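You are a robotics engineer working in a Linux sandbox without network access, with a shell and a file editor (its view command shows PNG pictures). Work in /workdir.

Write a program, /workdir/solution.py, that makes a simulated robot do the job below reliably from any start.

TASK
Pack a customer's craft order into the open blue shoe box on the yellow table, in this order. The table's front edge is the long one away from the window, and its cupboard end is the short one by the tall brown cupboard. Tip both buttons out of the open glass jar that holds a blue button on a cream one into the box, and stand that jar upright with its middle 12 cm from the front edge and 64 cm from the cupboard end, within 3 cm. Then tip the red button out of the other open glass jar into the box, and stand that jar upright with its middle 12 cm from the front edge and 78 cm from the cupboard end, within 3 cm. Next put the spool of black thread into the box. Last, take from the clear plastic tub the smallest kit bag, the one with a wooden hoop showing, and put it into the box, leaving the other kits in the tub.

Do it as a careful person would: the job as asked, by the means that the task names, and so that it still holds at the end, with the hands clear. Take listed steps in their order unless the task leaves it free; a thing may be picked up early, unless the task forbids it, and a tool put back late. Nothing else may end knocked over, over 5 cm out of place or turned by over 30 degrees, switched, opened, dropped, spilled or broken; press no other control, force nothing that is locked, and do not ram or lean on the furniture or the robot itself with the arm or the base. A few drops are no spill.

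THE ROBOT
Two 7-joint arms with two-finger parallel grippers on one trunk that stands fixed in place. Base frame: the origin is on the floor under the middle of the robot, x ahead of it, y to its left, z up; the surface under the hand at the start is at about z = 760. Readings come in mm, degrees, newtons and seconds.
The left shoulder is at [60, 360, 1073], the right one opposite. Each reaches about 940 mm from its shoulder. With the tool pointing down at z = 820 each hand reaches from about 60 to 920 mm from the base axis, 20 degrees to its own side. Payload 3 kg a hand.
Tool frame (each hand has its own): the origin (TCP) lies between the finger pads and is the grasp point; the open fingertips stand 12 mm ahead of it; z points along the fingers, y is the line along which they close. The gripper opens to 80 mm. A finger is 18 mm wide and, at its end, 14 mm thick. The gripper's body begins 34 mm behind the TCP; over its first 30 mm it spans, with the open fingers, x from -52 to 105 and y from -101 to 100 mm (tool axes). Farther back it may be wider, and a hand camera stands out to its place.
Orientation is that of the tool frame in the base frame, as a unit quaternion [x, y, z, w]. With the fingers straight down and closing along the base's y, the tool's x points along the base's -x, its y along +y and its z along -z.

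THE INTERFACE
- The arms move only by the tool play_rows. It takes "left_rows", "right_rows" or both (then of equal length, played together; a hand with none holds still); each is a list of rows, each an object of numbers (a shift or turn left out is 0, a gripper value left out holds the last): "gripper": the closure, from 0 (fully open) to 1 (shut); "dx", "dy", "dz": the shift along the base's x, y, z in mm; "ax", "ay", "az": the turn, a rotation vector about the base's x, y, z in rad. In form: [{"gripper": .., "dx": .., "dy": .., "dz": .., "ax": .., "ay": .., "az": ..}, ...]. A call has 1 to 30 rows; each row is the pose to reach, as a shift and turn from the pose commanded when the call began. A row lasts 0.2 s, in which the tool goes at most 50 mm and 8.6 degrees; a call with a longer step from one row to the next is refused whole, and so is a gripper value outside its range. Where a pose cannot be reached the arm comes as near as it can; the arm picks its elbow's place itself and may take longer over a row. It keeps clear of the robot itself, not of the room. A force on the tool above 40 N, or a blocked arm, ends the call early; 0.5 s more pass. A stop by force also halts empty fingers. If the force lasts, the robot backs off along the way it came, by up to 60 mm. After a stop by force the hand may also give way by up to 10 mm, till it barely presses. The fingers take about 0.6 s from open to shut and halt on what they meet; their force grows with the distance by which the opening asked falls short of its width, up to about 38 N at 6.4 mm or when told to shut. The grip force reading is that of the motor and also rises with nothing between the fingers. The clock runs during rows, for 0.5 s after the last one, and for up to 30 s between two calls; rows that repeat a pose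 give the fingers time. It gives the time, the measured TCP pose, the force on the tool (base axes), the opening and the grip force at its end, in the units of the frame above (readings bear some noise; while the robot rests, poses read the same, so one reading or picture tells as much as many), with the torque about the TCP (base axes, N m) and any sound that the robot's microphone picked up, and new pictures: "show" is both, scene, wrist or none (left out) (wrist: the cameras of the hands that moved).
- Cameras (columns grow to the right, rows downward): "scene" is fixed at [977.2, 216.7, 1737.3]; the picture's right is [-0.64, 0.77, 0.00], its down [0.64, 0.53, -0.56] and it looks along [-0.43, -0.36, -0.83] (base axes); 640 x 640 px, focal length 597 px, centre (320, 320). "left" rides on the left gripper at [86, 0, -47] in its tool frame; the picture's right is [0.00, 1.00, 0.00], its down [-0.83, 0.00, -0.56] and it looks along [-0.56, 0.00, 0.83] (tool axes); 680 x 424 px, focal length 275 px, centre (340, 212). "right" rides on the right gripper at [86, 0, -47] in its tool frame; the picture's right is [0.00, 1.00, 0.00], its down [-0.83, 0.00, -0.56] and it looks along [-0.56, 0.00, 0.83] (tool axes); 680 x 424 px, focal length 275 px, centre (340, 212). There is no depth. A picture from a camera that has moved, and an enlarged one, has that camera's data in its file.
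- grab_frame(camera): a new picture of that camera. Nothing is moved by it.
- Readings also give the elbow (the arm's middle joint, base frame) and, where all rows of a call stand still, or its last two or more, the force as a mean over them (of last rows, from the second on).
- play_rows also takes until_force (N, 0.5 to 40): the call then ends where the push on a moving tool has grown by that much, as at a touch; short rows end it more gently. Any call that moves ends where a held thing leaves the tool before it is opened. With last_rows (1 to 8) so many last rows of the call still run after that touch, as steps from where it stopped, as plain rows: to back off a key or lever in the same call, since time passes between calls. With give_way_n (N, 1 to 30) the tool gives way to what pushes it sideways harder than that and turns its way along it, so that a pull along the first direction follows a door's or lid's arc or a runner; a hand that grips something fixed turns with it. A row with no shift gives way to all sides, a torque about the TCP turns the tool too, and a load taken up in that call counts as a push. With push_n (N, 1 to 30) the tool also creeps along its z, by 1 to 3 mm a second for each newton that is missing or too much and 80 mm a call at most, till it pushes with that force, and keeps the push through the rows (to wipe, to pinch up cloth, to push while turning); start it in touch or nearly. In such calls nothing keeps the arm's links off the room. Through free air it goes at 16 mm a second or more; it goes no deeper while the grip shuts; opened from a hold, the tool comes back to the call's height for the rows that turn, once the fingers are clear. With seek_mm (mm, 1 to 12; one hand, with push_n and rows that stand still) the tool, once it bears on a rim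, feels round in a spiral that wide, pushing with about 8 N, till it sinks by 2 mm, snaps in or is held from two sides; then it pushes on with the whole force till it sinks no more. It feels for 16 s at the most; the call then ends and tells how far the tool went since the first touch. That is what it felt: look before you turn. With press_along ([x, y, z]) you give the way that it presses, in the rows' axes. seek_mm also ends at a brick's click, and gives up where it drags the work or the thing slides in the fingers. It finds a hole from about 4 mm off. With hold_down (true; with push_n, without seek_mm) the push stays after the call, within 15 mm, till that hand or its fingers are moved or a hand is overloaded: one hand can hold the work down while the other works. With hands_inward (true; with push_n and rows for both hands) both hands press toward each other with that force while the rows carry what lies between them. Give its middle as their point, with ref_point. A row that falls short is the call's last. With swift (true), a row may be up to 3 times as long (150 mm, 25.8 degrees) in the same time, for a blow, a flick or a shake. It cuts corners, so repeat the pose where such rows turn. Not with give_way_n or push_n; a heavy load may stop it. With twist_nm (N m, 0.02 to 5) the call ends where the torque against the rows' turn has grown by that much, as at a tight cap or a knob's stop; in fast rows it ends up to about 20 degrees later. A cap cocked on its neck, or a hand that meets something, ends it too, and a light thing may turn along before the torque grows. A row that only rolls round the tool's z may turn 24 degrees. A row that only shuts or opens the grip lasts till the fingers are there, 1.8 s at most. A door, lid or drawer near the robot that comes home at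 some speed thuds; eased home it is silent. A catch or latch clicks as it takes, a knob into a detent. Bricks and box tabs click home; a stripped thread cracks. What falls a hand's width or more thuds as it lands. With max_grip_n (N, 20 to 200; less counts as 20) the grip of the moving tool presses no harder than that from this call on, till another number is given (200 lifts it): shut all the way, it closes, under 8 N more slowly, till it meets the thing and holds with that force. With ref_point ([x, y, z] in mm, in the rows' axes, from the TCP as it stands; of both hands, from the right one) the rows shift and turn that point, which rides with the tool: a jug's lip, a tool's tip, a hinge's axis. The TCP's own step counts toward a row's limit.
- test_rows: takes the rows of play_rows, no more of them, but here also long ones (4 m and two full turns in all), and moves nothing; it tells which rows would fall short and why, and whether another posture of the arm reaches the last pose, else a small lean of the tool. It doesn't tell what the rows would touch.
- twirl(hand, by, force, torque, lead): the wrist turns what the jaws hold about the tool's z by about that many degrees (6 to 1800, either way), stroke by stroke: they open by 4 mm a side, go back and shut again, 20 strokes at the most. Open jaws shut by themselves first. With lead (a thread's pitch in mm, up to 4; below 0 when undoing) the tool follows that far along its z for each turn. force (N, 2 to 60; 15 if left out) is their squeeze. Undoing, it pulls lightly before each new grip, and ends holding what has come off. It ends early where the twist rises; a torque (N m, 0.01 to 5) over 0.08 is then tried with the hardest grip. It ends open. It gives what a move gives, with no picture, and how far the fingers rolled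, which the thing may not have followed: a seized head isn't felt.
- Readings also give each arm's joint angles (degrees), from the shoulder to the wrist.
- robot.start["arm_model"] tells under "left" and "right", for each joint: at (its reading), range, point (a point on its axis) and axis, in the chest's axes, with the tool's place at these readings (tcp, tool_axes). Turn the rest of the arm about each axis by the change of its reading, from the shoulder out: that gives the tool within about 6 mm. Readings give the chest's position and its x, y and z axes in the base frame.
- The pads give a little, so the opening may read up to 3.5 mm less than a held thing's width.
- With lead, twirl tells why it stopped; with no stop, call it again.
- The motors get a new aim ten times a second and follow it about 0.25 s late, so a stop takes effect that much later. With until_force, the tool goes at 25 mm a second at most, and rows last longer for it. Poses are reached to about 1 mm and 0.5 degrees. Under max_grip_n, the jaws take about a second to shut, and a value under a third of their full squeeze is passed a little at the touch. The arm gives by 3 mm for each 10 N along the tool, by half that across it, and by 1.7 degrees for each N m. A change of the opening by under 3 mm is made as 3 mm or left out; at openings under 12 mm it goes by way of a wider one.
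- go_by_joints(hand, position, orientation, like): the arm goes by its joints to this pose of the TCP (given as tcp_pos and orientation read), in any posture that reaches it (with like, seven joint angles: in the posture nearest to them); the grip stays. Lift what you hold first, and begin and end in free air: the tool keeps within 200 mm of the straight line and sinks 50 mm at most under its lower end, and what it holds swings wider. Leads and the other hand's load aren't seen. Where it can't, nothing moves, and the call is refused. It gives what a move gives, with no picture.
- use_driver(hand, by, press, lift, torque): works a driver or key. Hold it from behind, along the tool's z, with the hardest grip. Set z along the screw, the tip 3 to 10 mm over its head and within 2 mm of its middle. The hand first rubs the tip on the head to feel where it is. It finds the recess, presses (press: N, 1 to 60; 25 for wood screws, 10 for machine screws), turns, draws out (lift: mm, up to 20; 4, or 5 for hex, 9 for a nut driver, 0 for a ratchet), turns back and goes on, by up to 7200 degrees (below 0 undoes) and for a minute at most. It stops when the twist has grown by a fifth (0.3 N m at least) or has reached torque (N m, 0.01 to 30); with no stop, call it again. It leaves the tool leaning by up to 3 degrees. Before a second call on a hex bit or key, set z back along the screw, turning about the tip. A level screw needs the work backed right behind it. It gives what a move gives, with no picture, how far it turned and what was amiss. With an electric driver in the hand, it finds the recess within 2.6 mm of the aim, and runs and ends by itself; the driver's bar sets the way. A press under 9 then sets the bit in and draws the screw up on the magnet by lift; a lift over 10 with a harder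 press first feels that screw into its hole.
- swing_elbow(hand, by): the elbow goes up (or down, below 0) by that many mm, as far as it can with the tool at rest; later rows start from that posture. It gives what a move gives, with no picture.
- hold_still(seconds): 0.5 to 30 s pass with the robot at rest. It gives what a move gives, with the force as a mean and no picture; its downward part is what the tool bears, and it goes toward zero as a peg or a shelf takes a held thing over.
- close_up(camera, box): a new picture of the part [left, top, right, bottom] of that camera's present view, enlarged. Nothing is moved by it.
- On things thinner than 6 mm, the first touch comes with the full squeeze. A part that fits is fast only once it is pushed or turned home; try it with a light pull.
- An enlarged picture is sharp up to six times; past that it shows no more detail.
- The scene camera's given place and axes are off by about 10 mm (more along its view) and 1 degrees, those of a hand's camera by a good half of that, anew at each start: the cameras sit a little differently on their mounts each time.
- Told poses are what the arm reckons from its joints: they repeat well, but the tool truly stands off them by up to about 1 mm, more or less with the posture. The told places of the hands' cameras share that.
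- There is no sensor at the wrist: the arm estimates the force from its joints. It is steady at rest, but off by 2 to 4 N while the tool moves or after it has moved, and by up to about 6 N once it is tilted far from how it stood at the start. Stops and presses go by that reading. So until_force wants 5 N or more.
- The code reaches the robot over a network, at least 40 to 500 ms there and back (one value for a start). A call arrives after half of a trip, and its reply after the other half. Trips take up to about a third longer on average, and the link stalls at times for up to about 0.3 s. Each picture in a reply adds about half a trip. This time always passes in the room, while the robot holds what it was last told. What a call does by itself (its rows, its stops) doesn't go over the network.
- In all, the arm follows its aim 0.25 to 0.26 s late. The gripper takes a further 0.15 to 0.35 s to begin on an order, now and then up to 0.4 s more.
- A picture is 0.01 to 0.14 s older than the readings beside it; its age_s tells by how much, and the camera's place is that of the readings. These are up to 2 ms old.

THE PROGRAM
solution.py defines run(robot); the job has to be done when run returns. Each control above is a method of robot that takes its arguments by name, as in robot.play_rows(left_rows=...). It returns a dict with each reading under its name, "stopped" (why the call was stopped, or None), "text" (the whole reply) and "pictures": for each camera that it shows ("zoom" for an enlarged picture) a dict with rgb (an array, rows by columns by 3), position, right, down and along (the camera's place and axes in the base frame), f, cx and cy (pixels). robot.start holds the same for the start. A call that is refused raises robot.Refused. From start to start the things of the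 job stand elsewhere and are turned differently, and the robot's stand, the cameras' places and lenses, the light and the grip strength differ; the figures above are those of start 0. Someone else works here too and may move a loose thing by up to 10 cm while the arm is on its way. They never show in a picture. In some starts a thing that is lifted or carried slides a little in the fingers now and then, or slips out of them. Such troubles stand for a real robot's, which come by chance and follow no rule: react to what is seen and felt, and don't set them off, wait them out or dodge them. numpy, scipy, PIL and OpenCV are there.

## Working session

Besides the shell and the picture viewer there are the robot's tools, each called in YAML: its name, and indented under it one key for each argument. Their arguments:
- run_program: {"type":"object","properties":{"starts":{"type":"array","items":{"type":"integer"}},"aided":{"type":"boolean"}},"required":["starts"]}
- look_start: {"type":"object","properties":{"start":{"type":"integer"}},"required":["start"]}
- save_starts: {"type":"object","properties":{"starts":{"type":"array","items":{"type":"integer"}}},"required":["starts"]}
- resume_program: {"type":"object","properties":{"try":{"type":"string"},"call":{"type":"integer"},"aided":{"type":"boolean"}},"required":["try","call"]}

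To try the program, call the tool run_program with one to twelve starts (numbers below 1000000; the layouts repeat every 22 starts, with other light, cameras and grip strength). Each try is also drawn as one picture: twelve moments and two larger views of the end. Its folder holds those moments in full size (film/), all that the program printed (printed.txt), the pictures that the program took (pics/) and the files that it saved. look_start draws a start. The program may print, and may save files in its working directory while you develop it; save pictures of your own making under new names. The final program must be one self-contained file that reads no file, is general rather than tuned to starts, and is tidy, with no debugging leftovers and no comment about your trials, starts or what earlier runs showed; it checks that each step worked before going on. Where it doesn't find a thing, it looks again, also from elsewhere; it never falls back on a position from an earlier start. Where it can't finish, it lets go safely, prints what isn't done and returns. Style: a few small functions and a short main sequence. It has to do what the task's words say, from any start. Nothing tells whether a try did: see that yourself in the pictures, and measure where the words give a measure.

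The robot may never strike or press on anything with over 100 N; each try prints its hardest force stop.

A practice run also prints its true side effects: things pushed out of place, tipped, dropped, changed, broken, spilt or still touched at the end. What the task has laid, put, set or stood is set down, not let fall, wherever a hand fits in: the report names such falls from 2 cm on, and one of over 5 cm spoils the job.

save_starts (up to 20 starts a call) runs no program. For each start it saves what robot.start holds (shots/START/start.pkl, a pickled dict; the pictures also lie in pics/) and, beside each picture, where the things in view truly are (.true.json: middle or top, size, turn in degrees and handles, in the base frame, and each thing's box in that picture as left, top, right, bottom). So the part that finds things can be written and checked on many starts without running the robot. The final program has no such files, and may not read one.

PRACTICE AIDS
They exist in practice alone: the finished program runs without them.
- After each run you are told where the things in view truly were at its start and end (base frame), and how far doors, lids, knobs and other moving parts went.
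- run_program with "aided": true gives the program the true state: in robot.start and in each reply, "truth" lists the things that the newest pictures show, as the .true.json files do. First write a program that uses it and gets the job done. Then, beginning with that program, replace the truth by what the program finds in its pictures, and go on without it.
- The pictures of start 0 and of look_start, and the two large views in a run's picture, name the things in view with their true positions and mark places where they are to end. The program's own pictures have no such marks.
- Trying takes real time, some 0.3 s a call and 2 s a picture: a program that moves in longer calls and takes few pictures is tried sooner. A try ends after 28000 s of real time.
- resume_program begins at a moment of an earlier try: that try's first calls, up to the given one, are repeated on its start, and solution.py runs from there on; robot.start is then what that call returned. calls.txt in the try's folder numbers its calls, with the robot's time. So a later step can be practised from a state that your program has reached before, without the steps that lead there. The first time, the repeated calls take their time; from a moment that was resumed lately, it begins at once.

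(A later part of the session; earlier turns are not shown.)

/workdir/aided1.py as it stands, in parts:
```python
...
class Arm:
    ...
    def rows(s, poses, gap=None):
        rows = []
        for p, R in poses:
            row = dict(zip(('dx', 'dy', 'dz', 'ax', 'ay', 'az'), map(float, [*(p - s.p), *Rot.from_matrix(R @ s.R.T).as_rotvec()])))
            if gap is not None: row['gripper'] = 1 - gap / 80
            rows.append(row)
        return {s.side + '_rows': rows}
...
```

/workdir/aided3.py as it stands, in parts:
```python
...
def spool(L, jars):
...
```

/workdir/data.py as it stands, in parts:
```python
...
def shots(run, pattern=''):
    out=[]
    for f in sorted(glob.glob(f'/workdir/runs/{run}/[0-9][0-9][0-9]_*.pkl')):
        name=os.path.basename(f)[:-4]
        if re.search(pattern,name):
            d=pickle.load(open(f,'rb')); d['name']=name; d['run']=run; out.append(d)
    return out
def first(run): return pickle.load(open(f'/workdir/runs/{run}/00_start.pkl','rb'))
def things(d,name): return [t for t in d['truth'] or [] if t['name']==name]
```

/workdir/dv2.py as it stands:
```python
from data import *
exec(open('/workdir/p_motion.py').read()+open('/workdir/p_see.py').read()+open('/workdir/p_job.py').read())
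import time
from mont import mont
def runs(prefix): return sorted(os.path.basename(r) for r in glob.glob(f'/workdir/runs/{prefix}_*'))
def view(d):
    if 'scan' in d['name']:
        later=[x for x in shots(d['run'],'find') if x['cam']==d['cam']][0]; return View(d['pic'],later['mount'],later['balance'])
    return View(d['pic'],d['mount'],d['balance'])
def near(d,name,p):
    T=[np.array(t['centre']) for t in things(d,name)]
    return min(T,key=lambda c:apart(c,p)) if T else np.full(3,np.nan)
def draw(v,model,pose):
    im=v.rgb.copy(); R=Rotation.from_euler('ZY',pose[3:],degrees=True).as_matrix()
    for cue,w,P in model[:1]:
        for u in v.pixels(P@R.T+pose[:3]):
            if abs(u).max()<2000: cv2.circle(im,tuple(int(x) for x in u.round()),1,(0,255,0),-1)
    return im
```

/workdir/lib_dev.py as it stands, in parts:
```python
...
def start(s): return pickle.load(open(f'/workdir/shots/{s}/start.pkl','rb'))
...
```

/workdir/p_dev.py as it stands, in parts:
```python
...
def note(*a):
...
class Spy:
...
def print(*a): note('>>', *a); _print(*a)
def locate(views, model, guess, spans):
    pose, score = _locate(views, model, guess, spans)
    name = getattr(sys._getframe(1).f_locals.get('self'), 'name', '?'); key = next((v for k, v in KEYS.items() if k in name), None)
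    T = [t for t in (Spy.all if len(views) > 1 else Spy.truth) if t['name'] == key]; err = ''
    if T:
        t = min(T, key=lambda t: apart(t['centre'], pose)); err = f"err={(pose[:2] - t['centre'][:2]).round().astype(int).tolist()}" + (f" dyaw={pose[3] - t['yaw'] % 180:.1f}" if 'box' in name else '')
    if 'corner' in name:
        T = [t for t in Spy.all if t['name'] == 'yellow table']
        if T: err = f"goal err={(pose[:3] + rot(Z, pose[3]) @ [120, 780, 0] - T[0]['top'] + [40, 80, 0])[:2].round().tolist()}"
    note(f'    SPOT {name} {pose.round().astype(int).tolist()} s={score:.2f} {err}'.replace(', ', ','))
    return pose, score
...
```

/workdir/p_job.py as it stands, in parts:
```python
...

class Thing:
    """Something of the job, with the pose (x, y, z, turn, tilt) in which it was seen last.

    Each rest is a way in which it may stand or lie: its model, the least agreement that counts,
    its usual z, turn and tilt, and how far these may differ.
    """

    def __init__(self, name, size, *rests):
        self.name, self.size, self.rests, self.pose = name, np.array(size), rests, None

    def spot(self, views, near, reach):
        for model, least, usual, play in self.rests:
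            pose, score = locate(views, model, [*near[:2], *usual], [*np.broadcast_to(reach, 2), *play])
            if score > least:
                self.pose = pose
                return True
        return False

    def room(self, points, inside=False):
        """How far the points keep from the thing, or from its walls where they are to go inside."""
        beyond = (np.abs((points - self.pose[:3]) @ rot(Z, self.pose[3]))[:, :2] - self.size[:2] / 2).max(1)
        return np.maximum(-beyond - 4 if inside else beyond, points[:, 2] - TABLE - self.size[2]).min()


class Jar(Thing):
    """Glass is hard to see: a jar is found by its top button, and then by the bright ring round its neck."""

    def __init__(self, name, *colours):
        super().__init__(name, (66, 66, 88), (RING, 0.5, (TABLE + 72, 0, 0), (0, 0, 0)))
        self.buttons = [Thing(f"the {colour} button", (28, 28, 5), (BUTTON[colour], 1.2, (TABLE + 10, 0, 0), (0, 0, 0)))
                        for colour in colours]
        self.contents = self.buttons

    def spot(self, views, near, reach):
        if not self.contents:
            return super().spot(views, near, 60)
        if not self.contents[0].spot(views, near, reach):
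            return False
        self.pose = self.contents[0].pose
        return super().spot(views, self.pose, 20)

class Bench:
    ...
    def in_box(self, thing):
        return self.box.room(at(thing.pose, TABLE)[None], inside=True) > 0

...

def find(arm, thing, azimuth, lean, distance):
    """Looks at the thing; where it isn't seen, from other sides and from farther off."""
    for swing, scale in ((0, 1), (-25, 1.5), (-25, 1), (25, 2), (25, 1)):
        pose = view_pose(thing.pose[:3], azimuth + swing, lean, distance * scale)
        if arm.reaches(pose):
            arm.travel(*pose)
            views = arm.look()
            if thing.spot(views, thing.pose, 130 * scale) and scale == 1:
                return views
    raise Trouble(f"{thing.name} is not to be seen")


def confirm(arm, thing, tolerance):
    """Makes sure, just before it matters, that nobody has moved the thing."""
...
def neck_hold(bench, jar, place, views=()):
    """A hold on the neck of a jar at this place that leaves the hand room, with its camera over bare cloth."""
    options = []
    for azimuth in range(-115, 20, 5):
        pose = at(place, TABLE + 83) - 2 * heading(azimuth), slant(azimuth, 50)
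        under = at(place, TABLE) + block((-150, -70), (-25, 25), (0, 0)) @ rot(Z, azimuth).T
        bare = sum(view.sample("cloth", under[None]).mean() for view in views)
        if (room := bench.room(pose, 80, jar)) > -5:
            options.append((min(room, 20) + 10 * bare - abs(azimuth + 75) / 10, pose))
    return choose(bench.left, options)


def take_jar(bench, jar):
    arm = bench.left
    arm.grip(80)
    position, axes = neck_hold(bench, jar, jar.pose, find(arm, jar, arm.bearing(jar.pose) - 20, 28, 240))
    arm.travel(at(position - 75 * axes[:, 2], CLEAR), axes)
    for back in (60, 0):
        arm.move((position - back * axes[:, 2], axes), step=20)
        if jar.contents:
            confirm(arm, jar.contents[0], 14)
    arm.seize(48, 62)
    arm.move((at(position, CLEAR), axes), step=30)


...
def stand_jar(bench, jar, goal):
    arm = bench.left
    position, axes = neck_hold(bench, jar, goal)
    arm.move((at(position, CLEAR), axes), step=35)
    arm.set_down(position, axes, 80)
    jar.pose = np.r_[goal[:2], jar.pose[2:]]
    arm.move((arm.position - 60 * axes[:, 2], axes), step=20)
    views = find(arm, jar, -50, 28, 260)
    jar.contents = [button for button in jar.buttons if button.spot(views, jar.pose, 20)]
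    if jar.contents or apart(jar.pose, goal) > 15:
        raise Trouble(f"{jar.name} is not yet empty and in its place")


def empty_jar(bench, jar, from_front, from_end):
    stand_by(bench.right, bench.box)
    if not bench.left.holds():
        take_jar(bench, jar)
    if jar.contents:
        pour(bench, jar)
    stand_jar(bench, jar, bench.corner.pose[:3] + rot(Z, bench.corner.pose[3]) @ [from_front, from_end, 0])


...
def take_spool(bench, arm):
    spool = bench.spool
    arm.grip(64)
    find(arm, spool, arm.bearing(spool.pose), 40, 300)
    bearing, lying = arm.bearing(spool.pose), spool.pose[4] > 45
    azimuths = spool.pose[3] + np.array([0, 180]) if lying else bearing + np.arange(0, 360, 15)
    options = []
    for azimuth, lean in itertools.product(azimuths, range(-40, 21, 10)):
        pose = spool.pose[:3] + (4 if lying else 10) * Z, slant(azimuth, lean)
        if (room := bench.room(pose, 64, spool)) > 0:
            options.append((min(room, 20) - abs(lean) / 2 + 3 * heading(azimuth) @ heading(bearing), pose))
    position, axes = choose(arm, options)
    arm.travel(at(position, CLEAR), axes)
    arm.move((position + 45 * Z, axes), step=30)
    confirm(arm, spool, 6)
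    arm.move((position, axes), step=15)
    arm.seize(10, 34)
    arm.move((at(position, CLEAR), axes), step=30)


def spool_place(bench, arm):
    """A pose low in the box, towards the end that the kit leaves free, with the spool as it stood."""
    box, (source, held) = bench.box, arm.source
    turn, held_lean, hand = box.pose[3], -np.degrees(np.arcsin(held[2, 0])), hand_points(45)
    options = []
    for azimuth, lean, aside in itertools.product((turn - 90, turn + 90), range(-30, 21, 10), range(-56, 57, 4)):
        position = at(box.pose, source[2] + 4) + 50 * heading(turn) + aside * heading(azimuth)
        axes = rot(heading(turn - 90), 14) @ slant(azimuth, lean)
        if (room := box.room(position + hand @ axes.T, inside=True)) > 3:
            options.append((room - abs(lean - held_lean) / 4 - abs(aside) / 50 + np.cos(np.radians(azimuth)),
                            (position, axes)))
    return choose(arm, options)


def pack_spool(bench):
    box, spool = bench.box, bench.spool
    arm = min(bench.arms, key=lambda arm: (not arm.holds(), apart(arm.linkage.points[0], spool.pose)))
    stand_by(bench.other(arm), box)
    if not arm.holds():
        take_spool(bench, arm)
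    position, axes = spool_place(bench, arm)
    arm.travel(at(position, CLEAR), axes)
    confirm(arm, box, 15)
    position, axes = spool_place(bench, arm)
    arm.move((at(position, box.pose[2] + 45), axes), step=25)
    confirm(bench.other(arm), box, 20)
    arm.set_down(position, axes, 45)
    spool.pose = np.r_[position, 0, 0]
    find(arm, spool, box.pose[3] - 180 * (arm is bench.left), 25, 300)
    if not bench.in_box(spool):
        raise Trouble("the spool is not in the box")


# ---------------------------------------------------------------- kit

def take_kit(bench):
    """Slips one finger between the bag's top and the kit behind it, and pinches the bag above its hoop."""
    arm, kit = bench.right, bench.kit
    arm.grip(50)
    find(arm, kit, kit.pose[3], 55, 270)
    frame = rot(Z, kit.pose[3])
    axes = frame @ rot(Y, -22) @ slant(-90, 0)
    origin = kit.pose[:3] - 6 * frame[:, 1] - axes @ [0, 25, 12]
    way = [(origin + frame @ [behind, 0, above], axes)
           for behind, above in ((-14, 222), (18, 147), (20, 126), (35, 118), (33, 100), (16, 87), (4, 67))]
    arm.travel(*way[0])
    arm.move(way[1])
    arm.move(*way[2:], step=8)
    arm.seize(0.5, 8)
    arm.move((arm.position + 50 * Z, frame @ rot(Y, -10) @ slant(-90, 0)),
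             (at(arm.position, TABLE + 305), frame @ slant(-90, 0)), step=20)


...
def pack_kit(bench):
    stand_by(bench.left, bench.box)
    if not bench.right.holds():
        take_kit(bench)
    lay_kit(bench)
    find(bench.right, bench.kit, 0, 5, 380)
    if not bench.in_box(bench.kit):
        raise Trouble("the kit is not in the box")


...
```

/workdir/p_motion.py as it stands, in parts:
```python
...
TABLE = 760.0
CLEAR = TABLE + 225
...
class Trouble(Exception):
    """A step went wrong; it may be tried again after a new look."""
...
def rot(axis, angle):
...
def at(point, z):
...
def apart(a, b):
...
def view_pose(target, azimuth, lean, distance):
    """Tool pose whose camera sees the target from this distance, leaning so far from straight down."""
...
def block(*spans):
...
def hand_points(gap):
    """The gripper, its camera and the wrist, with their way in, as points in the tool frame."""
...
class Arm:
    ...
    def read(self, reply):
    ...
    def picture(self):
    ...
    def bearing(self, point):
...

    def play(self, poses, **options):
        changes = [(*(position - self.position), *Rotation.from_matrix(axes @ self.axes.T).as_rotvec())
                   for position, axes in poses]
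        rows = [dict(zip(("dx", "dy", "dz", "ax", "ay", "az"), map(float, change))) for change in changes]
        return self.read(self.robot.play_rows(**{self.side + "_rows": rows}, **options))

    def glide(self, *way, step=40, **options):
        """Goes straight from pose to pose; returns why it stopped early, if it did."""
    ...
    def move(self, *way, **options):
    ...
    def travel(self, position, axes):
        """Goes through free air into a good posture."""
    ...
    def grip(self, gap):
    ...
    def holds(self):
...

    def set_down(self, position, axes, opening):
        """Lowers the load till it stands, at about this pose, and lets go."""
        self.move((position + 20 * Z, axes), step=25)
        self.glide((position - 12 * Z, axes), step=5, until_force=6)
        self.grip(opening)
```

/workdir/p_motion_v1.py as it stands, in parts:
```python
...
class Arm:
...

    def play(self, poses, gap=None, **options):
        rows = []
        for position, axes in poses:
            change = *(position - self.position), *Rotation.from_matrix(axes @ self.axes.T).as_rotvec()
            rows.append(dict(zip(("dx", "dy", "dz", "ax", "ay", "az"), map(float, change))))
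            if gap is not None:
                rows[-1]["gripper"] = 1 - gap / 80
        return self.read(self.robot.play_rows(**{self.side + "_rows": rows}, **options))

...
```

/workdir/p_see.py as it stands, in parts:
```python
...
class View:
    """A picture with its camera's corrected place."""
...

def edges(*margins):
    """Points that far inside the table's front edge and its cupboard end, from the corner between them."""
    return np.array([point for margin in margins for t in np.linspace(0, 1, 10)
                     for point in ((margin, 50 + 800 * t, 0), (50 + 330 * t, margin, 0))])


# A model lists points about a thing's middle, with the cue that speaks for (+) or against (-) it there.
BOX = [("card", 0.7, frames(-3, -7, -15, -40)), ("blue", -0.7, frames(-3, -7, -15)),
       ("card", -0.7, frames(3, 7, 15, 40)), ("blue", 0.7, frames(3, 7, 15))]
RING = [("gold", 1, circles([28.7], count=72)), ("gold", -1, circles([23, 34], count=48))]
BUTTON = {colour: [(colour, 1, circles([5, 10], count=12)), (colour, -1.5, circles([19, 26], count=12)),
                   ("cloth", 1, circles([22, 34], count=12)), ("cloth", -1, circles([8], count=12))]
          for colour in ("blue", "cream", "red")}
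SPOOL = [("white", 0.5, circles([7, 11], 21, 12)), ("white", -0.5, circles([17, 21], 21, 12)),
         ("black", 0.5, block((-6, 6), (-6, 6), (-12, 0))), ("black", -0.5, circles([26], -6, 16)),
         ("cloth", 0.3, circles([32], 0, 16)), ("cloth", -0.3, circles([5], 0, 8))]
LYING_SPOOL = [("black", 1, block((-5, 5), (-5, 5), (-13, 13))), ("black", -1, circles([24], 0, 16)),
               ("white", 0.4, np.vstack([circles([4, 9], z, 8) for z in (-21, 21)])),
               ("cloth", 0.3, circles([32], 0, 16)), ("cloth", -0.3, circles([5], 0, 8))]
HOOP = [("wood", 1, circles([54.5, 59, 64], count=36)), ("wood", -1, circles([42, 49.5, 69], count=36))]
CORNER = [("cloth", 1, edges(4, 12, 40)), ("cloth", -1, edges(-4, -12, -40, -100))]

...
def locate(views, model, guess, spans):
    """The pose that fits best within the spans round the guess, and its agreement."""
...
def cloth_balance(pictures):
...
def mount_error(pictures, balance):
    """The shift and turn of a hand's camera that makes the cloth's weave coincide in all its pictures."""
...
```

```bash
cd /workdir; python - <<'E'
s=open('p_see.py').read()
a=s.index('def edges'); b=s.index('# A model lists')
s=s[:a]+'''def lines(*margins):
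    return np.vstack([block((margin, margin), (-140, 140), (0, 0))[::2] for margin in margins])


'''+s[b:]
a=s.index('CORNER = '); b=s.index('\n',a)
s=s[:a]+'EDGE = [("cloth", 1, lines(4, 12, 30)), ("cloth", -1, lines(-4, -12, -40, -100))]'+s[b:]
open('p_see.py','w').write(s)

s=open('p_motion.py').read()
s=s.replace('''    def play(self, poses, **options):
''','''    def play(self, poses, gap=None, **options):
''').replace('''for change in changes]
''','''for change in changes]
        if gap is not None:
            rows[0]["gripper"] = 1 - gap / 80
''')
s=s.replace('''    def set_down(self, position, axes, opening):
        """Lowers the load till it stands, at about this pose, and lets go."""
        self.move((position + 20 * Z, axes), step=25)
        self.glide((position - 12 * Z, axes), step=5, until_force=6)
        self.grip(opening)
''','''    def set_down(self, position, axes, opening):
        """Lowers the load till it stands, at about this pose; the fingers sink a little as they open, to unhook."""
        self.move((position + 20 * Z, axes), step=25)
        self.glide((position - 12 * Z, axes), step=5, until_force=6)
        self.play([(self.position - 2 * Z, self.axes)], opening)
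        self.grip(opening)
''')
open('p_motion.py','w').write(s)

s=open('p_job.py').read()
a=s.index('class Thing'); b=s.index('def find(')
s=s[:a]+'''class Thing:
    """Something of the job, with the pose (x, y, z, turn, tilt) in which it was seen last.

    Each rest is a way in which it may stand or lie: its model, the least agreement that counts,
    its usual z, turn and tilt, and how far these may differ.
    """

    def __init__(self, name, *rests, radius=0, height=0):
        self.name, self.rests, self.radius, self.height, self.pose = name, rests, radius, height, None

    def spot(self, views, near, reach):
        """Searches within reach of a place; right at that place a weaker match will do."""
        fits = []
        for model, least, usual, play in self.rests:
            pose, score = locate(views, model, [*near[:2], *usual], [*np.broadcast_to(reach, 2), *play])
            fits.append((score / least, pose))
        match, pose = max(fits, key=lambda fit: fit[0])
        if match < (0.6 if apart(pose, near) < 15 else 1):
            return False
        self.pose = pose
        return True

    def room(self, points):
        aside = np.linalg.norm((points - self.pose[:3])[:, :2], axis=1) - self.radius
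        return np.maximum(aside, points[:, 2] - TABLE - self.height).min()


class Box(Thing):
    def __init__(self):
        super().__init__("the box", (BOX, 0.45, (TABLE + 116, 90, 0), (0, 90, 0)))

    def room(self, points, inside=False):
        """How far the points keep from the box, or from its walls where they are to be inside."""
        aside = (np.abs((points - self.pose[:3]) @ rot(Z, self.pose[3]))[:, :2] - [156, 96]).max(1)
        return np.maximum(-aside - 4 if inside else aside, points[:, 2] - self.pose[2]).min()

    def has(self, thing):
        return self.room(at(thing.pose, TABLE)[None], inside=True) > 0


class Jar(Thing):
    """Glass is hard to see: a jar is found by its top button, and then by the bright ring round its neck."""

    def __init__(self, name, *colours):
        super().__init__(name, (RING, 0.65, (TABLE + 72, 0, 0), (0, 0, 0)), radius=33, height=88)
        self.contents = self.buttons = [
            Thing(f"the {colour} button", (BUTTON[colour], 1.2, (TABLE + 1.5 + 5 * (len(colours) - i), 0, 0), (0, 0, 0)))
            for i, colour in enumerate(colours)]

    def spot(self, views, near, reach):
        if not self.contents:
            return super().spot(views, near, 60)
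        if not self.contents[0].spot(views, near, reach):
            return False
        self.pose = self.contents[0].pose
        return super().spot(views, self.pose, 20)


class Bench:
    """The two arms and the things that they work on."""

    def __init__(self, robot):
        self.left, self.right = self.arms = Arm(robot, "left"), Arm(robot, "right")
        self.front = Thing("the table's front edge", (EDGE, 0.55, (TABLE, 0, 0), (0, 15, 0)))
        self.end = Thing("the table's cupboard end", (EDGE, 0.55, (TABLE, 90, 0), (0, 15, 0)))
        self.box, self.jars = Box(), (Jar("the first jar", "blue", "cream"), Jar("the second jar", "red"))
        self.spool = Thing("the spool", (SPOOL, 0.72, (TABLE + 21, 0, 0), (0, 0, 0)),
                           (LYING_SPOOL, 1.0, (TABLE + 14, 90, 90), (0, 90, 0)), radius=14, height=43)
        self.kit = Thing("the kit's hoop", (HOOP, 0.42, (TABLE + 77, 0, 90), (6, 20, 20)),
                         (HOOP, 0.42, (TABLE + 35, 90, 0), (25, 90, 40)))

    def other(self, arm):
        return self.right if arm is self.left else self.left

    def mark(self, from_front, from_end):
        inward, along, _ = rot(Z, self.front.pose[3]).T
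        corner = self.front.pose[:3] + along * (along @ (self.end.pose - self.front.pose)[:3])
        return corner + from_front * inward + from_end * along

    def room(self, pose, gap, target):
        """How far a hand in this pose keeps from the things other than its target."""
        points = pose[0] + hand_points(gap) @ pose[1].T
        return min(thing.room(points) for thing in (self.box, self.spool, *self.jars) if thing is not target)


def scan(arm, swing):
    """Views of the arm's half of the table, which also serve to calibrate its camera."""
    pictures = [arm.robot.start["pictures"][arm.side]]
    for x, y, azimuth, lean in ((580, 280, 45, 15), (750, 200, 0, 38), (610, 180, -50, 25), (540, 380, -45, 12)):
        arm.travel(*view_pose((x, arm.sign * y, TABLE), arm.sign * azimuth + swing, lean, 430 + 2 * abs(swing)))
        pictures.append(arm.picture())
    arm.balance = cloth_balance(pictures)
    arm.mount = mount_error(pictures, arm.balance)
    return [View(picture, arm.mount, arm.balance) for picture in pictures[1:]]


def survey(bench):
    """Searches all that the arms can reach, again from elsewhere while something is missing."""
    missing = {thing: ((650, 0), (300, 550)) for thing in (bench.box, *bench.jars, bench.spool, bench.kit)}
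    missing |= {bench.front: ((400, 200), (200, 0)), bench.end: ((560, -550), (0, 300))}
    for swing in (0, 20, -20):
        views = scan(bench.right, swing) + scan(bench.left, swing)
        missing = {thing: area for thing, area in missing.items() if not thing.spot(views, *area)}
        if not missing:
            return
    raise Trouble("not found: " + ", ".join(thing.name for thing in missing))


'''+s[b:]
s=s.replace("for azimuth in range(-115, 20, 5):","for azimuth in range(-125, -39, 5):")
s=s.replace("arm.bearing(jar.pose) - 20, 28, 240)","arm.bearing(jar.pose) - 20, 38, 260)").replace("find(arm, jar, -50, 28, 260)","find(arm, jar, -50, 38, 260)")
s=s.replace("confirm(arm, jar.contents[0], 14)","confirm(arm, jar.contents[0], 15)")
s=s.replace("stand_jar(bench, jar, bench.corner.pose[:3] + rot(Z, bench.corner.pose[3]) @ [from_front, from_end, 0])","stand_jar(bench, jar, bench.mark(from_front, from_end))")
s=s.replace('''    spool = bench.spool
    arm.grip(64)
    find(arm, spool, arm.bearing(spool.pose), 40, 300)
''','''    spool = bench.spool
    arm.grip(64)
''').replace("spool.pose[:3] + (4 if lying else 10) * Z","spool.pose[:3] + 5 * Z")
a=s.index('    if not arm.holds():\n        take_spool'); b=s.index('# ---------------------------------------------------------------- kit')
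s=s[:a]+'''    if not arm.holds():
        find(arm, spool, arm.bearing(spool.pose), 38, 300)
        if box.has(spool):
            return
        take_spool(bench, arm)
    find(arm, box, arm.bearing(box.pose), 34, 400)
    position, axes = spool_place(bench, arm)
    arm.travel(at(position, CLEAR), axes)
    arm.move((at(position, box.pose[2] + 45), axes), step=25)
    confirm(bench.other(arm), box, 15)
    arm.set_down(position, axes, 60)
    spool.pose = np.r_[position, 0, 0]
    find(arm, spool, box.pose[3] - 90 - 70 * arm.sign, 25, 300)
    if not box.has(spool):
        raise Trouble("the spool is not in the box")


'''+s[b:]
s=s.replace("hand_points(45)","hand_points(60)")
s=s.replace('''    arm.grip(50)
    find(arm, kit, kit.pose[3], 55, 270)
''','''    if kit.pose[4] < 45:
        raise Trouble("the kit lies flat")
    arm.grip(50)
''').replace("confirm(arm, box, 15)\n    arc","confirm(bench.left, box, 15)\n    arc")
s=s.replace('''    if not bench.right.holds():
        take_kit(bench)
''','''    if not bench.right.holds():
        find(bench.right, bench.kit, 0, 55, 270)
        if bench.box.has(bench.kit):
            return
        take_kit(bench)
''').replace("bench.in_box(bench.kit)","bench.box.has(bench.kit)")
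open('p_job.py','w').write(s)
s=open('p_dev.py').read()
a=s.index("    if 'corner' in name"); b=s.index("    note(f'    SPOT")
s=s[:a]+'''    if 'table' in name:
        T = [t for t in Spy.all if t['name'] == 'yellow table']; k = int('end' in name)
        if T: err = f"err={pose[k] - T[0]['top'][k] + (160, 860)[k]:.0f} turn={pose[3]:.1f}"
'''+s[b:]
open('p_dev.py','w').write(s)
E
cat > t16.py <<'E'
from dv2 import *
for run in runs('011'):
    D=shots(run,'scan'); V=[view(d) for d in D]; allt=dict(truth=sum([d['truth'] for d in D],[])+first(run)['truth'])
    corner=np.array(things(allt,'yellow table')[0]['top'])-[160,860,0]
    p,s=locate(V,EDGE,[400,200,TABLE,0,0],[200,0,0,15,0]); q,t=locate(V,EDGE,[560,-550,TABLE,90,0],[0,300,0,15,0]); r,f=locate(V,EDGE,[560,-300,TABLE,90,0],[0,100,0,15,0])
    print(run,(p[0]-corner[0]).round(1),p[3].round(2),s.round(2),'|',(q[1]-corner[1]).round(1),q[3].round(1),t.round(2),'false',f.round(2))
E
python t16.py; cat p_motion.py p_see.py p_job.py p_dev.py > solution.py
```

```text
011_start1 -2.7 -0.01 0.91 | -0.5 88.1 0.91 false 0.24
011_start10 -3.8 -0.12 1.0 | -2.4 89.4 0.82 false 0.06
011_start12 -5.0 -1.45 0.98 | -1.4 89.7 0.85 false 0.09
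011_start13 -4.5 -1.0 0.99 | -1.8 88.6 0.92 false 0.25
011_start5 -3.1 -0.0 1.0 | -8.3 91.8 0.48 false 0.29
011_start6 -4.3 0.07 1.0 | -1.2 89.1 0.86 false 0.04
```

```bash
cd /workdir; sed -i 's/lines(4, 12, 30)), ("cloth", -1, lines(-4, -12, -40, -100))/lines(1.5, 5, 12, 30)), ("cloth", -1, lines(-1.5, -5, -12, -40, -100))/' p_see.py; python t16.py; cat p_motion.py p_see.py p_job.py p_dev.py > solution.py
```

```text
011_start1 -2.8 -0.48 0.87 | -0.7 89.1 0.87 false 0.19
011_start10 -4.4 -0.2 0.98 | -2.1 89.0 0.78 false 0.05
011_start12 -5.3 -0.51 0.96 | -1.2 89.5 0.8 false 0.07
011_start13 -5.1 -0.41 0.97 | -1.3 88.9 0.86 false 0.2
011_start5 -4.1 -0.16 0.97 | -3.8 90.1 0.45 false 0.23
011_start6 -5.3 -0.5 0.97 | -1.0 89.8 0.83 false 0.04
```

run_program:
  starts: [1,5,6,10,12,13]
  aided: true

```text
start 1: the program ran to its end; ended at 213 s after 105 calls; force stops 0; side effects: none; picture: runs/013_start1/film.png
truly, at the start (base frame, mm): tall jam jar middle [600.0, 170.0, 804.0], turned -90.0 degrees; shoe box middle [480.0, -130.0, 818.0], turned -90.0 degrees; coat button middle [600.0, 170.0, 771.0], turned -90.0 degrees; yellow table top [500.0, 370.0, 760.0], turned -90.0 degrees; tall jam jar middle [640.0, 300.0, 804.0], turned -90.0 degrees; coat button middle [640.0, 300.0, 766.0], turned -90.0 degrees; thread spool middle [703.0, 111.0, 781.0], turned 113.0 degrees; stock shoe box top [480.0, -130.0, 764.0], turned -90.0 degrees; dream catcher kit middle [709.0, -364.0, 860.0], turned -90.0 degrees
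truly, at the end (base frame, mm): tall jam jar middle [455.0, 147.0, 804.0], turned -90.0 degrees; shoe box middle [480.0, -130.0, 818.0], turned -90.0 degrees; coat button middle [560.0, -205.0, 778.0], turned -106.0 degrees; coat button middle [528.0, -196.0, 766.0], turned 127.0 degrees; yellow table top [500.0, 370.0, 760.0], turned -90.0 degrees; tall jam jar middle [456.0, 288.0, 804.0], turned -90.0 degrees; coat button middle [523.0, -160.0, 766.0], turned -54.0 degrees; thread spool middle [511.0, -60.0, 785.0], turned 134.0 degrees; stock shoe box top [480.0, -130.0, 764.0], turned -90.0 degrees; dream catcher kit middle [480.0, -170.0, 775.0]; colouring kit middle [763.0, -333.0, 891.0], turned -91.0 degrees; scratch art kit middle [736.0, -367.0, 866.0]; lolly stick kit middle [780.0, -370.0, 871.0], turned -89.0 degrees
truly, parts that move: left stock cupboard door turns from 0 (shut) to 92 (open) degrees: 0 at the start, 0 to 0 on the way, 0 at the end; button tin lid turns from 0 (shut) to 110 (open) degrees: -0 at the start, -0 to -0 on the way, -0 at the end
Done: finding the things
Done: emptying and standing the first jar
Done: emptying and standing the second jar
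Done: packing the spool
Done: packing the kit

start 5: the program ran to its end; ended at 205 s after 105 calls; force stops 0; side effects: none; picture: runs/013_start5/film.png
truly, at the start (base frame, mm): tall jam jar middle [650.0, 120.0, 804.0], turned -90.0 degrees; shoe box middle [512.0, -284.0, 818.0], turned 91.0 degrees; coat button middle [650.0, 120.0, 771.0], turned -90.0 degrees; coat button middle [650.0, 120.0, 766.0], turned -90.0 degrees; yellow table top [550.0, 320.0, 760.0], turned -90.0 degrees; tall jam jar middle [690.0, 250.0, 804.0], turned -90.0 degrees; coat button middle [690.0, 250.0, 766.0], turned -90.0 degrees; thread spool middle [728.0, -45.0, 781.0], turned -46.0 degrees; stock shoe box top [512.0, -284.0, 764.0], turned 91.0 degrees; dream catcher kit middle [759.0, -414.0, 860.0], turned -90.0 degrees; colouring kit middle [813.0, -384.0, 891.0], turned -91.0 degrees; scratch art kit middle [783.0, -418.0, 867.0], turned -91.0 degrees; handwritten price card middle [959.0, -453.0, 1021.0], turned -90.0 degrees; lolly stick kit middle [829.0, -420.0, 871.0], turned -89.0 degrees
truly, at the end (base frame, mm): tall jam jar middle [506.0, 95.0, 804.0], turned -90.0 degrees; shoe box middle [512.0, -284.0, 818.0], turned 91.0 degrees; coat button middle [563.0, -361.0, 766.0], turned -63.0 degrees; coat button middle [599.0, -144.0, 778.0], turned -86.0 degrees; yellow table top [550.0, 320.0, 760.0], turned -90.0 degrees; tall jam jar middle [506.0, 236.0, 804.0], turned -90.0 degrees; coat button middle [432.0, -142.0, 778.0], turned -166.0 degrees; thread spool middle [541.0, -216.0, 785.0], turned -70.0 degrees; stock shoe box top [512.0, -284.0, 764.0], turned 91.0 degrees; dream catcher kit middle [519.0, -320.0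, 776.0]; colouring kit middle [813.0, -383.0, 891.0], turned -91.0 degrees; scratch art kit middle [786.0, -417.0, 866.0]
Done: finding the things
Done: emptying and standing the first jar
Done: emptying and standing the second jar
Done: packing the spool
Done: packing the kit

start 6: the program ran to its end; ended at 214 s after 113 calls; force stops 0; side effects: kit scratch art tipped; kit scratch art was pushed out of place; kit scratch art was dropped, not set down; kit dream catcher was dropped, not set down; dream catcher kit was let fall 24 cm into its place; picture: runs/013_start6/film.png
truly, at the start (base frame, mm): tall jam jar middle [650.0, 120.0, 804.0], turned -90.0 degrees; shoe box middle [513.0, -143.0, 818.0], turned 69.0 degrees; coat button middle [650.0, 120.0, 771.0], turned -90.0 degrees; yellow table top [550.0, 320.0, 760.0], turned -90.0 degrees; tall jam jar middle [690.0, 250.0, 804.0], turned -90.0 degrees; coat button middle [690.0, 250.0, 766.0], turned -90.0 degrees; thread spool middle [754.0, 86.0, 781.0], turned -135.0 degrees; stock shoe box top [513.0, -143.0, 764.0], turned 69.0 degrees; dream catcher kit middle [759.0, -414.0, 860.0], turned -90.0 degrees; colouring kit middle [813.0, -384.0, 891.0], turned -91.0 degrees
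truly, at the end (base frame, mm): tall jam jar middle [505.0, 97.0, 804.0], turned -90.0 degrees; shoe box middle [514.0, -140.0, 818.0], turned 69.0 degrees; coat button middle [528.0, -139.0, 766.0], turned -41.0 degrees; coat button middle [540.0, -166.0, 766.0], turned -79.0 degrees; yellow table top [550.0, 320.0, 760.0], turned -90.0 degrees; tall jam jar middle [507.0, 238.0, 804.0], turned -90.0 degrees; coat button middle [556.0, -144.0, 766.0], turned -63.0 degrees; thread spool middle [566.0, -91.0, 786.0], turned -130.0 degrees; stock shoe box top [514.0, -140.0, 764.0], turned 69.0 degrees; dream catcher kit middle [513.0, -146.0, 802.0]; colouring kit middle [816.0, -385.0, 887.0], turned -92.0 degrees
truly, parts that move: button tin lid turns from 0 (shut) to 110 (open) degrees: -0 at the start, -0 to -0 on the way, -0 at the end
Done: finding the things
Done: emptying and standing the first jar
Done: emptying and standing the second jar
Done: packing the spool
Done: packing the kit

start 10: the program ran to its end; ended at 238 s after 105 calls; force stops 0; side effects: none; picture: runs/013_start10/film.png
truly, at the start (base frame, mm): tall jam jar middle [650.0, 120.0, 804.0], turned -90.0 degrees; shoe box middle [535.0, -229.0, 818.0], turned -84.0 degrees; coat button middle [650.0, 120.0, 771.0], turned -90.0 degrees; yellow table top [550.0, 320.0, 760.0], turned -90.0 degrees; tall jam jar middle [690.0, 250.0, 804.0], turned -90.0 degrees; coat button middle [690.0, 250.0, 766.0], turned -90.0 degrees; thread spool middle [761.0, 43.0, 781.0], turned -96.0 degrees; stock shoe box top [535.0, -229.0, 764.0], turned -84.0 degrees; dream catcher kit middle [759.0, -414.0, 860.0], turned -90.0 degrees
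truly, at the end (base frame, mm): tall jam jar middle [506.0, 97.0, 804.0], turned -90.0 degrees; shoe box middle [535.0, -229.0, 818.0], turned -84.0 degrees; coat button middle [617.0, -193.0, 778.0], turned 73.0 degrees; coat button middle [623.0, -321.0, 766.0], turned -135.0 degrees; yellow table top [550.0, 320.0, 760.0], turned -90.0 degrees; tall jam jar middle [508.0, 233.0, 804.0], turned -90.0 degrees; coat button middle [609.0, -294.0, 766.0], turned 95.0 degrees; thread spool middle [556.0, -162.0, 785.0], turned -60.0 degrees; stock shoe box top [535.0, -229.0, 764.0], turned -84.0 degrees; dream catcher kit middle [537.0, -262.0, 779.0]; colouring kit middle [813.0, -383.0, 891.0], turned -91.0 degrees; scratch art kit middle [786.0, -417.0, 866.0]
truly, parts that move: kitchen scale tare button slides from 0 (shut) to 2 (open) mm: -0 at the start, -0 to -0 on the way, -0 at the end; button tin lid turns from 0 (shut) to 110 (open) degrees: -0 at the start, -0 to -0 on the way, -0 at the end
Done: finding the things
Done: emptying and standing the first jar
Done: emptying and standing the second jar
Done: packing the spool
Done: packing the kit

start 12: the program ran to its end; ended at 213 s after 117 calls; force stops 0; side effects: none; picture: runs/013_start12/film.png
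truly, at the start (base frame, mm): tall jam jar middle [650.0, 120.0, 804.0], turned -90.0 degrees; shoe box middle [530.0, -158.0, 818.0], turned 92.0 degrees; coat button middle [650.0, 120.0, 771.0], turned -90.0 degrees; coat button middle [650.0, 120.0, 766.0], turned -90.0 degrees; yellow table top [550.0, 320.0, 760.0], turned -90.0 degrees; tall jam jar middle [690.0, 250.0, 804.0], turned -90.0 degrees; coat button middle [690.0, 250.0, 766.0], turned -90.0 degrees; thread spool middle [717.0, 49.0, 781.0], turned 163.0 degrees; stock shoe box top [530.0, -158.0, 764.0], turned 92.0 degrees; dream catcher kit middle [759.0, -414.0, 860.0], turned -90.0 degrees; colouring kit middle [813.0, -384.0, 891.0], turned -91.0 degrees; navy fabric pack middle [763.0, -168.0, 773.0], turned -85.0 degrees; scratch art kit middle [783.0, -418.0, 867.0], turned -91.0 degrees; lolly stick kit middle [829.0, -420.0, 871.0], turned -89.0 degrees; handwritten price card middle [959.0, -453.0, 1021.0], turned -90.0 degrees
truly, at the end (base frame, mm): tall jam jar middle [504.0, 95.0, 804.0], turned -90.0 degrees; shoe box middle [530.0, -158.0, 818.0], turned 92.0 degrees; coat button middle [609.0, -192.0, 766.0], turned 84.0 degrees; coat button middle [552.0, -216.0, 766.0], turned 75.0 degrees; yellow table top [550.0, 320.0, 760.0], turned -90.0 degrees; tall jam jar middle [505.0, 235.0, 804.0], turned -90.0 degrees; coat button middle [608.0, -158.0, 766.0], turned -178.0 degrees; thread spool middle [557.0, -79.0, 785.0], turned -170.0 degrees; stock shoe box top [530.0, -158.0, 764.0], turned 92.0 degrees; dream catcher kit middle [527.0, -197.0, 776.0]; colouring kit middle [813.0, -383.0, 891.0], turned -91.0 degrees; scratch art kit middle [786.0, -417.0, 866.0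]
truly, parts that move: kitchen scale tare button slides from 0 (shut) to 2 (open) mm: -0 at the start, -0 to -0 on the way, -0 at the end; button tin lid turns from 0 (shut) to 110 (open) degrees: -0 at the start, -0 to -0 on the way, -0 at the end
Done: finding the things
Done: emptying and standing the first jar
Done: emptying and standing the second jar
Mishap: the spool is not to be seen
Done: packing the spool
Done: packing the kit

start 13: the program ran to its end; ended at 223 s after 109 calls; force stops 0; side effects: none; picture: runs/013_start13/film.png
truly, at the start (base frame, mm): tall jam jar middle [650.0, 170.0, 804.0], turned -90.0 degrees; shoe box middle [530.0, -130.0, 818.0], turned -90.0 degrees; coat button middle [650.0, 170.0, 771.0], turned -90.0 degrees; yellow table top [550.0, 370.0, 760.0], turned -90.0 degrees; tall jam jar middle [690.0, 300.0, 804.0], turned -90.0 degrees; coat button middle [690.0, 300.0, 766.0], turned -90.0 degrees; thread spool middle [773.0, 79.0, 781.0], turned -102.0 degrees; stock shoe box top [530.0, -130.0, 764.0], turned -90.0 degrees; dream catcher kit middle [759.0, -364.0, 860.0], turned -90.0 degrees; colouring kit middle [813.0, -334.0, 891.0], turned -91.0 degrees
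truly, at the end (base frame, mm): tall jam jar middle [506.0, 148.0, 804.0], turned -90.0 degrees; shoe box middle [530.0, -130.0, 818.0], turned -90.0 degrees; coat button middle [558.0, -269.0, 766.0], turned 76.0 degrees; coat button middle [601.0, -262.0, 766.0], turned 135.0 degrees; yellow table top [550.0, 370.0, 760.0], turned -90.0 degrees; tall jam jar middle [505.0, 289.0, 804.0], turned -90.0 degrees; coat button middle [571.0, -102.0, 766.0], turned -107.0 degrees; thread spool middle [562.0, -61.0, 785.0], turned -80.0 degrees; stock shoe box top [530.0, -130.0, 764.0], turned -90.0 degrees; dream catcher kit middle [539.0, -160.0, 776.0]; scratch art kit middle [786.0, -367.0, 866.0]; colouring kit middle [813.0, -333.0, 891.0], turned -92.0 degrees
truly, parts that move: kitchen scale tare button slides from 0 (shut) to 2 (open) mm: -0 at the start, -0 to -0 on the way, -0 at the end; button tin lid turns from 0 (shut) to 110 (open) degrees: -0 at the start, -0 to -0 on the way, -0 at the end
Done: finding the things
Done: emptying and standing the first jar
Done: emptying and standing the second jar
Done: packing the spool
Done: packing the kit
```

```bash
cd /workdir; cp solution.py sol_013.py; awk '/Done: packing the spool/{f=1} f' runs/013_start6/log.txt | cut -c1-210; grep -h "SPOT the kit" runs/013*/log.txt | cut -c14-90 | paste - - - -; grep -h "take_kit-seize" runs/013*/log.txt; ls runs/013_start6/film
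```

```text
>> Done: packing the spool
#91 stand_by-find go_b l t=175.6 p=[375,230,1291] Fz=2.4 gap=60.3/0.2 q=[20,-42,-2,127,8,86,-51] 
#92 stand_by-find look left
    SPOT the box [512,-145,876,69,0] s=0.89 err=[-1,-2] dyaw=0.4
#93 pack_kit-find go_b r t=179.0 p=[628,-402,977] Fz=3.3 gap=80.0/0.0 q=[1,4,-5,136,6,18,-9] 
#94 pack_kit-find look right
    SPOT the kit's hoop [761,-404,833,-8,96] s=0.65 err=[2,10]
    SPOT the kit's hoop [776,-410,819,105,20] s=0.32 err=[17,4]
#95 pack_kit-take_kit play r t=180.6 p=[628,-402,977] Fz=3.3 gap=49.9/0.1 q=[1,4,-5,136,6,18,-9] 
#96 pack_kit-take_kit go_b r t=183.8 p=[719,-403,1056] Fz=0.6 gap=49.9/0.1 q=[27,12,-32,114,8,33,89] 
#97 pack_kit-take_kit play r t=185.0 p=[751,-408,982] Fz=1.8 gap=49.9/0.1 q=[22,24,-27,109,17,27,83] 
#98 pack_kit-take_kit play r t=188.6 p=[736,-405,902] Fz=4.1 gap=50.2/0.7 q=[18,29,-21,114,23,17,78] 
#99 take_kit-seize play r t=189.8 p=[737,-406,901] Fz=3.3 gap=2.0/23.2 q=[18,29,-21,113,23,17,78] 
#100 pack_kit-take_kit play r t=192.2 p=[737,-407,1065] Fz=-0.8 gap=1.7/23.1 q=[18,25,-28,86,12,70,87] 
#101 pack_kit-lay_kit play r t=195.2 p=[488,-209,1065] Fz=1.8 gap=1.7/22.9 q=[36,-16,-16,136,-5,59,44] 
#102 lay_kit-confirm look left kit[486,-221,1019]
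    SPOT the box [511,-144,876,69,0] s=0.75 err=[-2,-1] dyaw=0.2
#103 pack_kit-lay_kit play r t=201.0 p=[519,-149,806] Fz=5.2 gap=1.7/23.2 q=[35,25,-12,127,23,41,24] 
#104 pack_kit-lay_kit play r t=202.2 p=[518,-150,804] Fz=3.0 gap=39.4/0.0 q=[35,25,-12,127,23,40,24] 
#105 find-rise play r t=204.5 p=[518,-151,985] Fz=-1.3 gap=39.7/0.1 q=[37,4,-15,125,12,62,35] 
#106 pack_kit-find go_b r t=206.0 p=[509,-200,1075] Fz=0.2 gap=39.7/0.1 q=[32,5,-17,109,8,93,13] 
#107 pack_kit-find look right box[514,-140,818] button[525,-141,766] button[536,-169,766] button[554,-147,766] spool[567,-91,785] kit[502,-182,1005]
    SPOT the kit's hoop [478,-91,833,13,82] s=0.22 err=[-24,91]
    SPOT the kit's hoop [489,-83,799,177,3] s=0.23 err=[-13,99]
#108 pack_kit-find go_b r t=208.0 p=[492,-201,1265] Fz=0.9 gap=39.7/0.1 q=[29,-2,-17,91,17,113,41] 
#109 pack_kit-find look right kit[493,-181,1196]
    SPOT the kit's hoop [598,-60,833,10,101] s=0.22 err=[105,121]
    SPOT the kit's hoop [517,-17,800,128,-10] s=0.22 err=[24,164]
#110 pack_kit-find go_b r t=210.0 p=[508,-208,1076] Fz=2.3 gap=39.7/0.0 q=[28,1,-16,115,17,88,32] 
#111 pack_kit-find look right button[528,-139,766] button[540,-166,766] button[556,-144,766] spool[567,-91,786]t1 kit[511,-146,805]
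    SPOT the kit's hoop [524,-189,843,2,95] s=0.26 err=[13,-43]
    SPOT the kit's hoop [497,-158,801,67,14] s=0.74 err=[-14,-12]
>> Done: packing the kit
#112 run-withdraw go_b l t=212.6 p=[480,330,1180] Fz=2.2 gap=60.3/0.0 q=[8,-25,-4,128,-1,76,5] 
#113 run-withdraw go_b r t=214.2 p=[481,-330,1180] Fz=1.3 gap=39.7/0.0 q=[24,-26,-16,128,-7,77,10] 
kit's hoop [703,-351,837,-1,95] s=0.67 err=[-6,13]	kit's hoop [723,-364,814,48,33] s=0.39 err=[14,0]	kit's hoop [700,-350,838,1,91] s=0.72 err=[-9,14]	kit's hoop [723,-353,805,17,10] s=0.38 err=[14,11]
kit's hoop [405,-220,843,0,89] s=0.27 err=[-75,-50]	kit's hoop [470,-192,786,126,-9] s=0.60 err=[-10,-22]	kit's hoop [753,-403,837,-1,95] s=0.71 err=[-6,11]	kit's hoop [775,-404,819,131,-8] s=0.37 err=[16,10]
kit's hoop [750,-402,838,-3,91] s=0.72 err=[-9,12]	kit's hoop [770,-402,803,174,-16] s=0.34 err=[11,12]	kit's hoop [487,-231,831,0,110] s=0.23 err=[-50,31]	kit's hoop [527,-287,782,88,-12] s=0.62 err=[-10,-25]
kit's hoop [755,-403,836,-2,95] s=0.69 err=[-4,11]	kit's hoop [776,-410,820,79,17] s=0.42 err=[17,4]	kit's hoop [750,-402,838,0,93] s=0.72 err=[-9,12]	kit's hoop [776,-402,799,178,-13] s=0.37 err=[17,12]
kit's hoop [581,-185,831,-1,99] s=0.26 err=[54,12]	kit's hoop [515,-221,787,93,-9] s=0.61 err=[-12,-24]	kit's hoop [755,-353,836,-2,95] s=0.67 err=[-4,11]	kit's hoop [776,-357,820,76,10] s=0.40 err=[17,7]
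kit's hoop [752,-351,837,-3,92] s=0.72 err=[-7,13]	kit's hoop [813,-368,801,149,40] s=0.39 err=[54,-4]	kit's hoop [590,-141,837,1,86] s=0.23 err=[51,19]	kit's hoop [532,-180,783,110,22] s=0.64 err=[-7,-20]
kit's hoop [758,-406,834,-2,96] s=0.61 err=[-1,8]	kit's hoop [782,-410,820,91,12] s=0.33 err=[23,4]	kit's hoop [751,-402,839,-3,91] s=0.69 err=[-8,12]	kit's hoop [817,-421,800,147,39] s=0.37 err=[58,-7]
kit's hoop [485,-375,834,19,77] s=0.27 err=[-34,-55]	kit's hoop [512,-341,783,106,18] s=0.64 err=[-7,-21]	kit's hoop [752,-402,835,0,94] s=0.63 err=[-7,12]	kit's hoop [774,-415,820,71,36] s=0.44 err=[15,-1]
kit's hoop [761,-404,833,-8,96] s=0.65 err=[2,10]	kit's hoop [776,-410,819,105,20] s=0.32 err=[17,4]	kit's hoop [478,-91,833,13,82] s=0.22 err=[-24,91]	kit's hoop [489,-83,799,177,3] s=0.23 err=[-13,99]
kit's hoop [598,-60,833,10,101] s=0.22 err=[105,121]	kit's hoop [517,-17,800,128,-10] s=0.22 err=[24,164]	kit's hoop [524,-189,843,2,95] s=0.26 err=[13,-43]	kit's hoop [497,-158,801,67,14] s=0.74 err=[-14,-12]
#95 take_kit-seize play r t=191.8 p=[676,-357,907] Fz=0.0 gap=1.6/21.2 q=[-13,19,12,128,-14,11,100] 
#95 take_kit-seize play r t=213.9 p=[726,-407,907] Fz=0.9 gap=1.6/28.2 q=[2,25,-5,117,8,15,83] 
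#107 take_kit-seize play r t=192.6 p=[727,-409,906] Fz=4.0 gap=1.7/22.5 q=[-2,25,-1,117,7,15,79] 
#99 take_kit-seize play r t=200.6 p=[727,-356,907] Fz=2.0 gap=1.6/32.4 q=[21,27,-19,116,21,16,78] 
#95 take_kit-seize play r t=184.9 p=[726,-407,908] Fz=0.6 gap=1.8/29.9 q=[6,25,-9,117,13,15,79] 
#99 take_kit-seize play r t=189.8 p=[737,-406,901] Fz=3.3 gap=2.0/23.2 q=[18,29,-21,113,23,17,78] 
00_0s.png
01_11s.png
02_56s.png
03_69s.png
04_81s.png
05_94s.png
06_113s.png
07_131s.png
08_146s.png
09_164s.png
10_195s.png
11_214s.png
```

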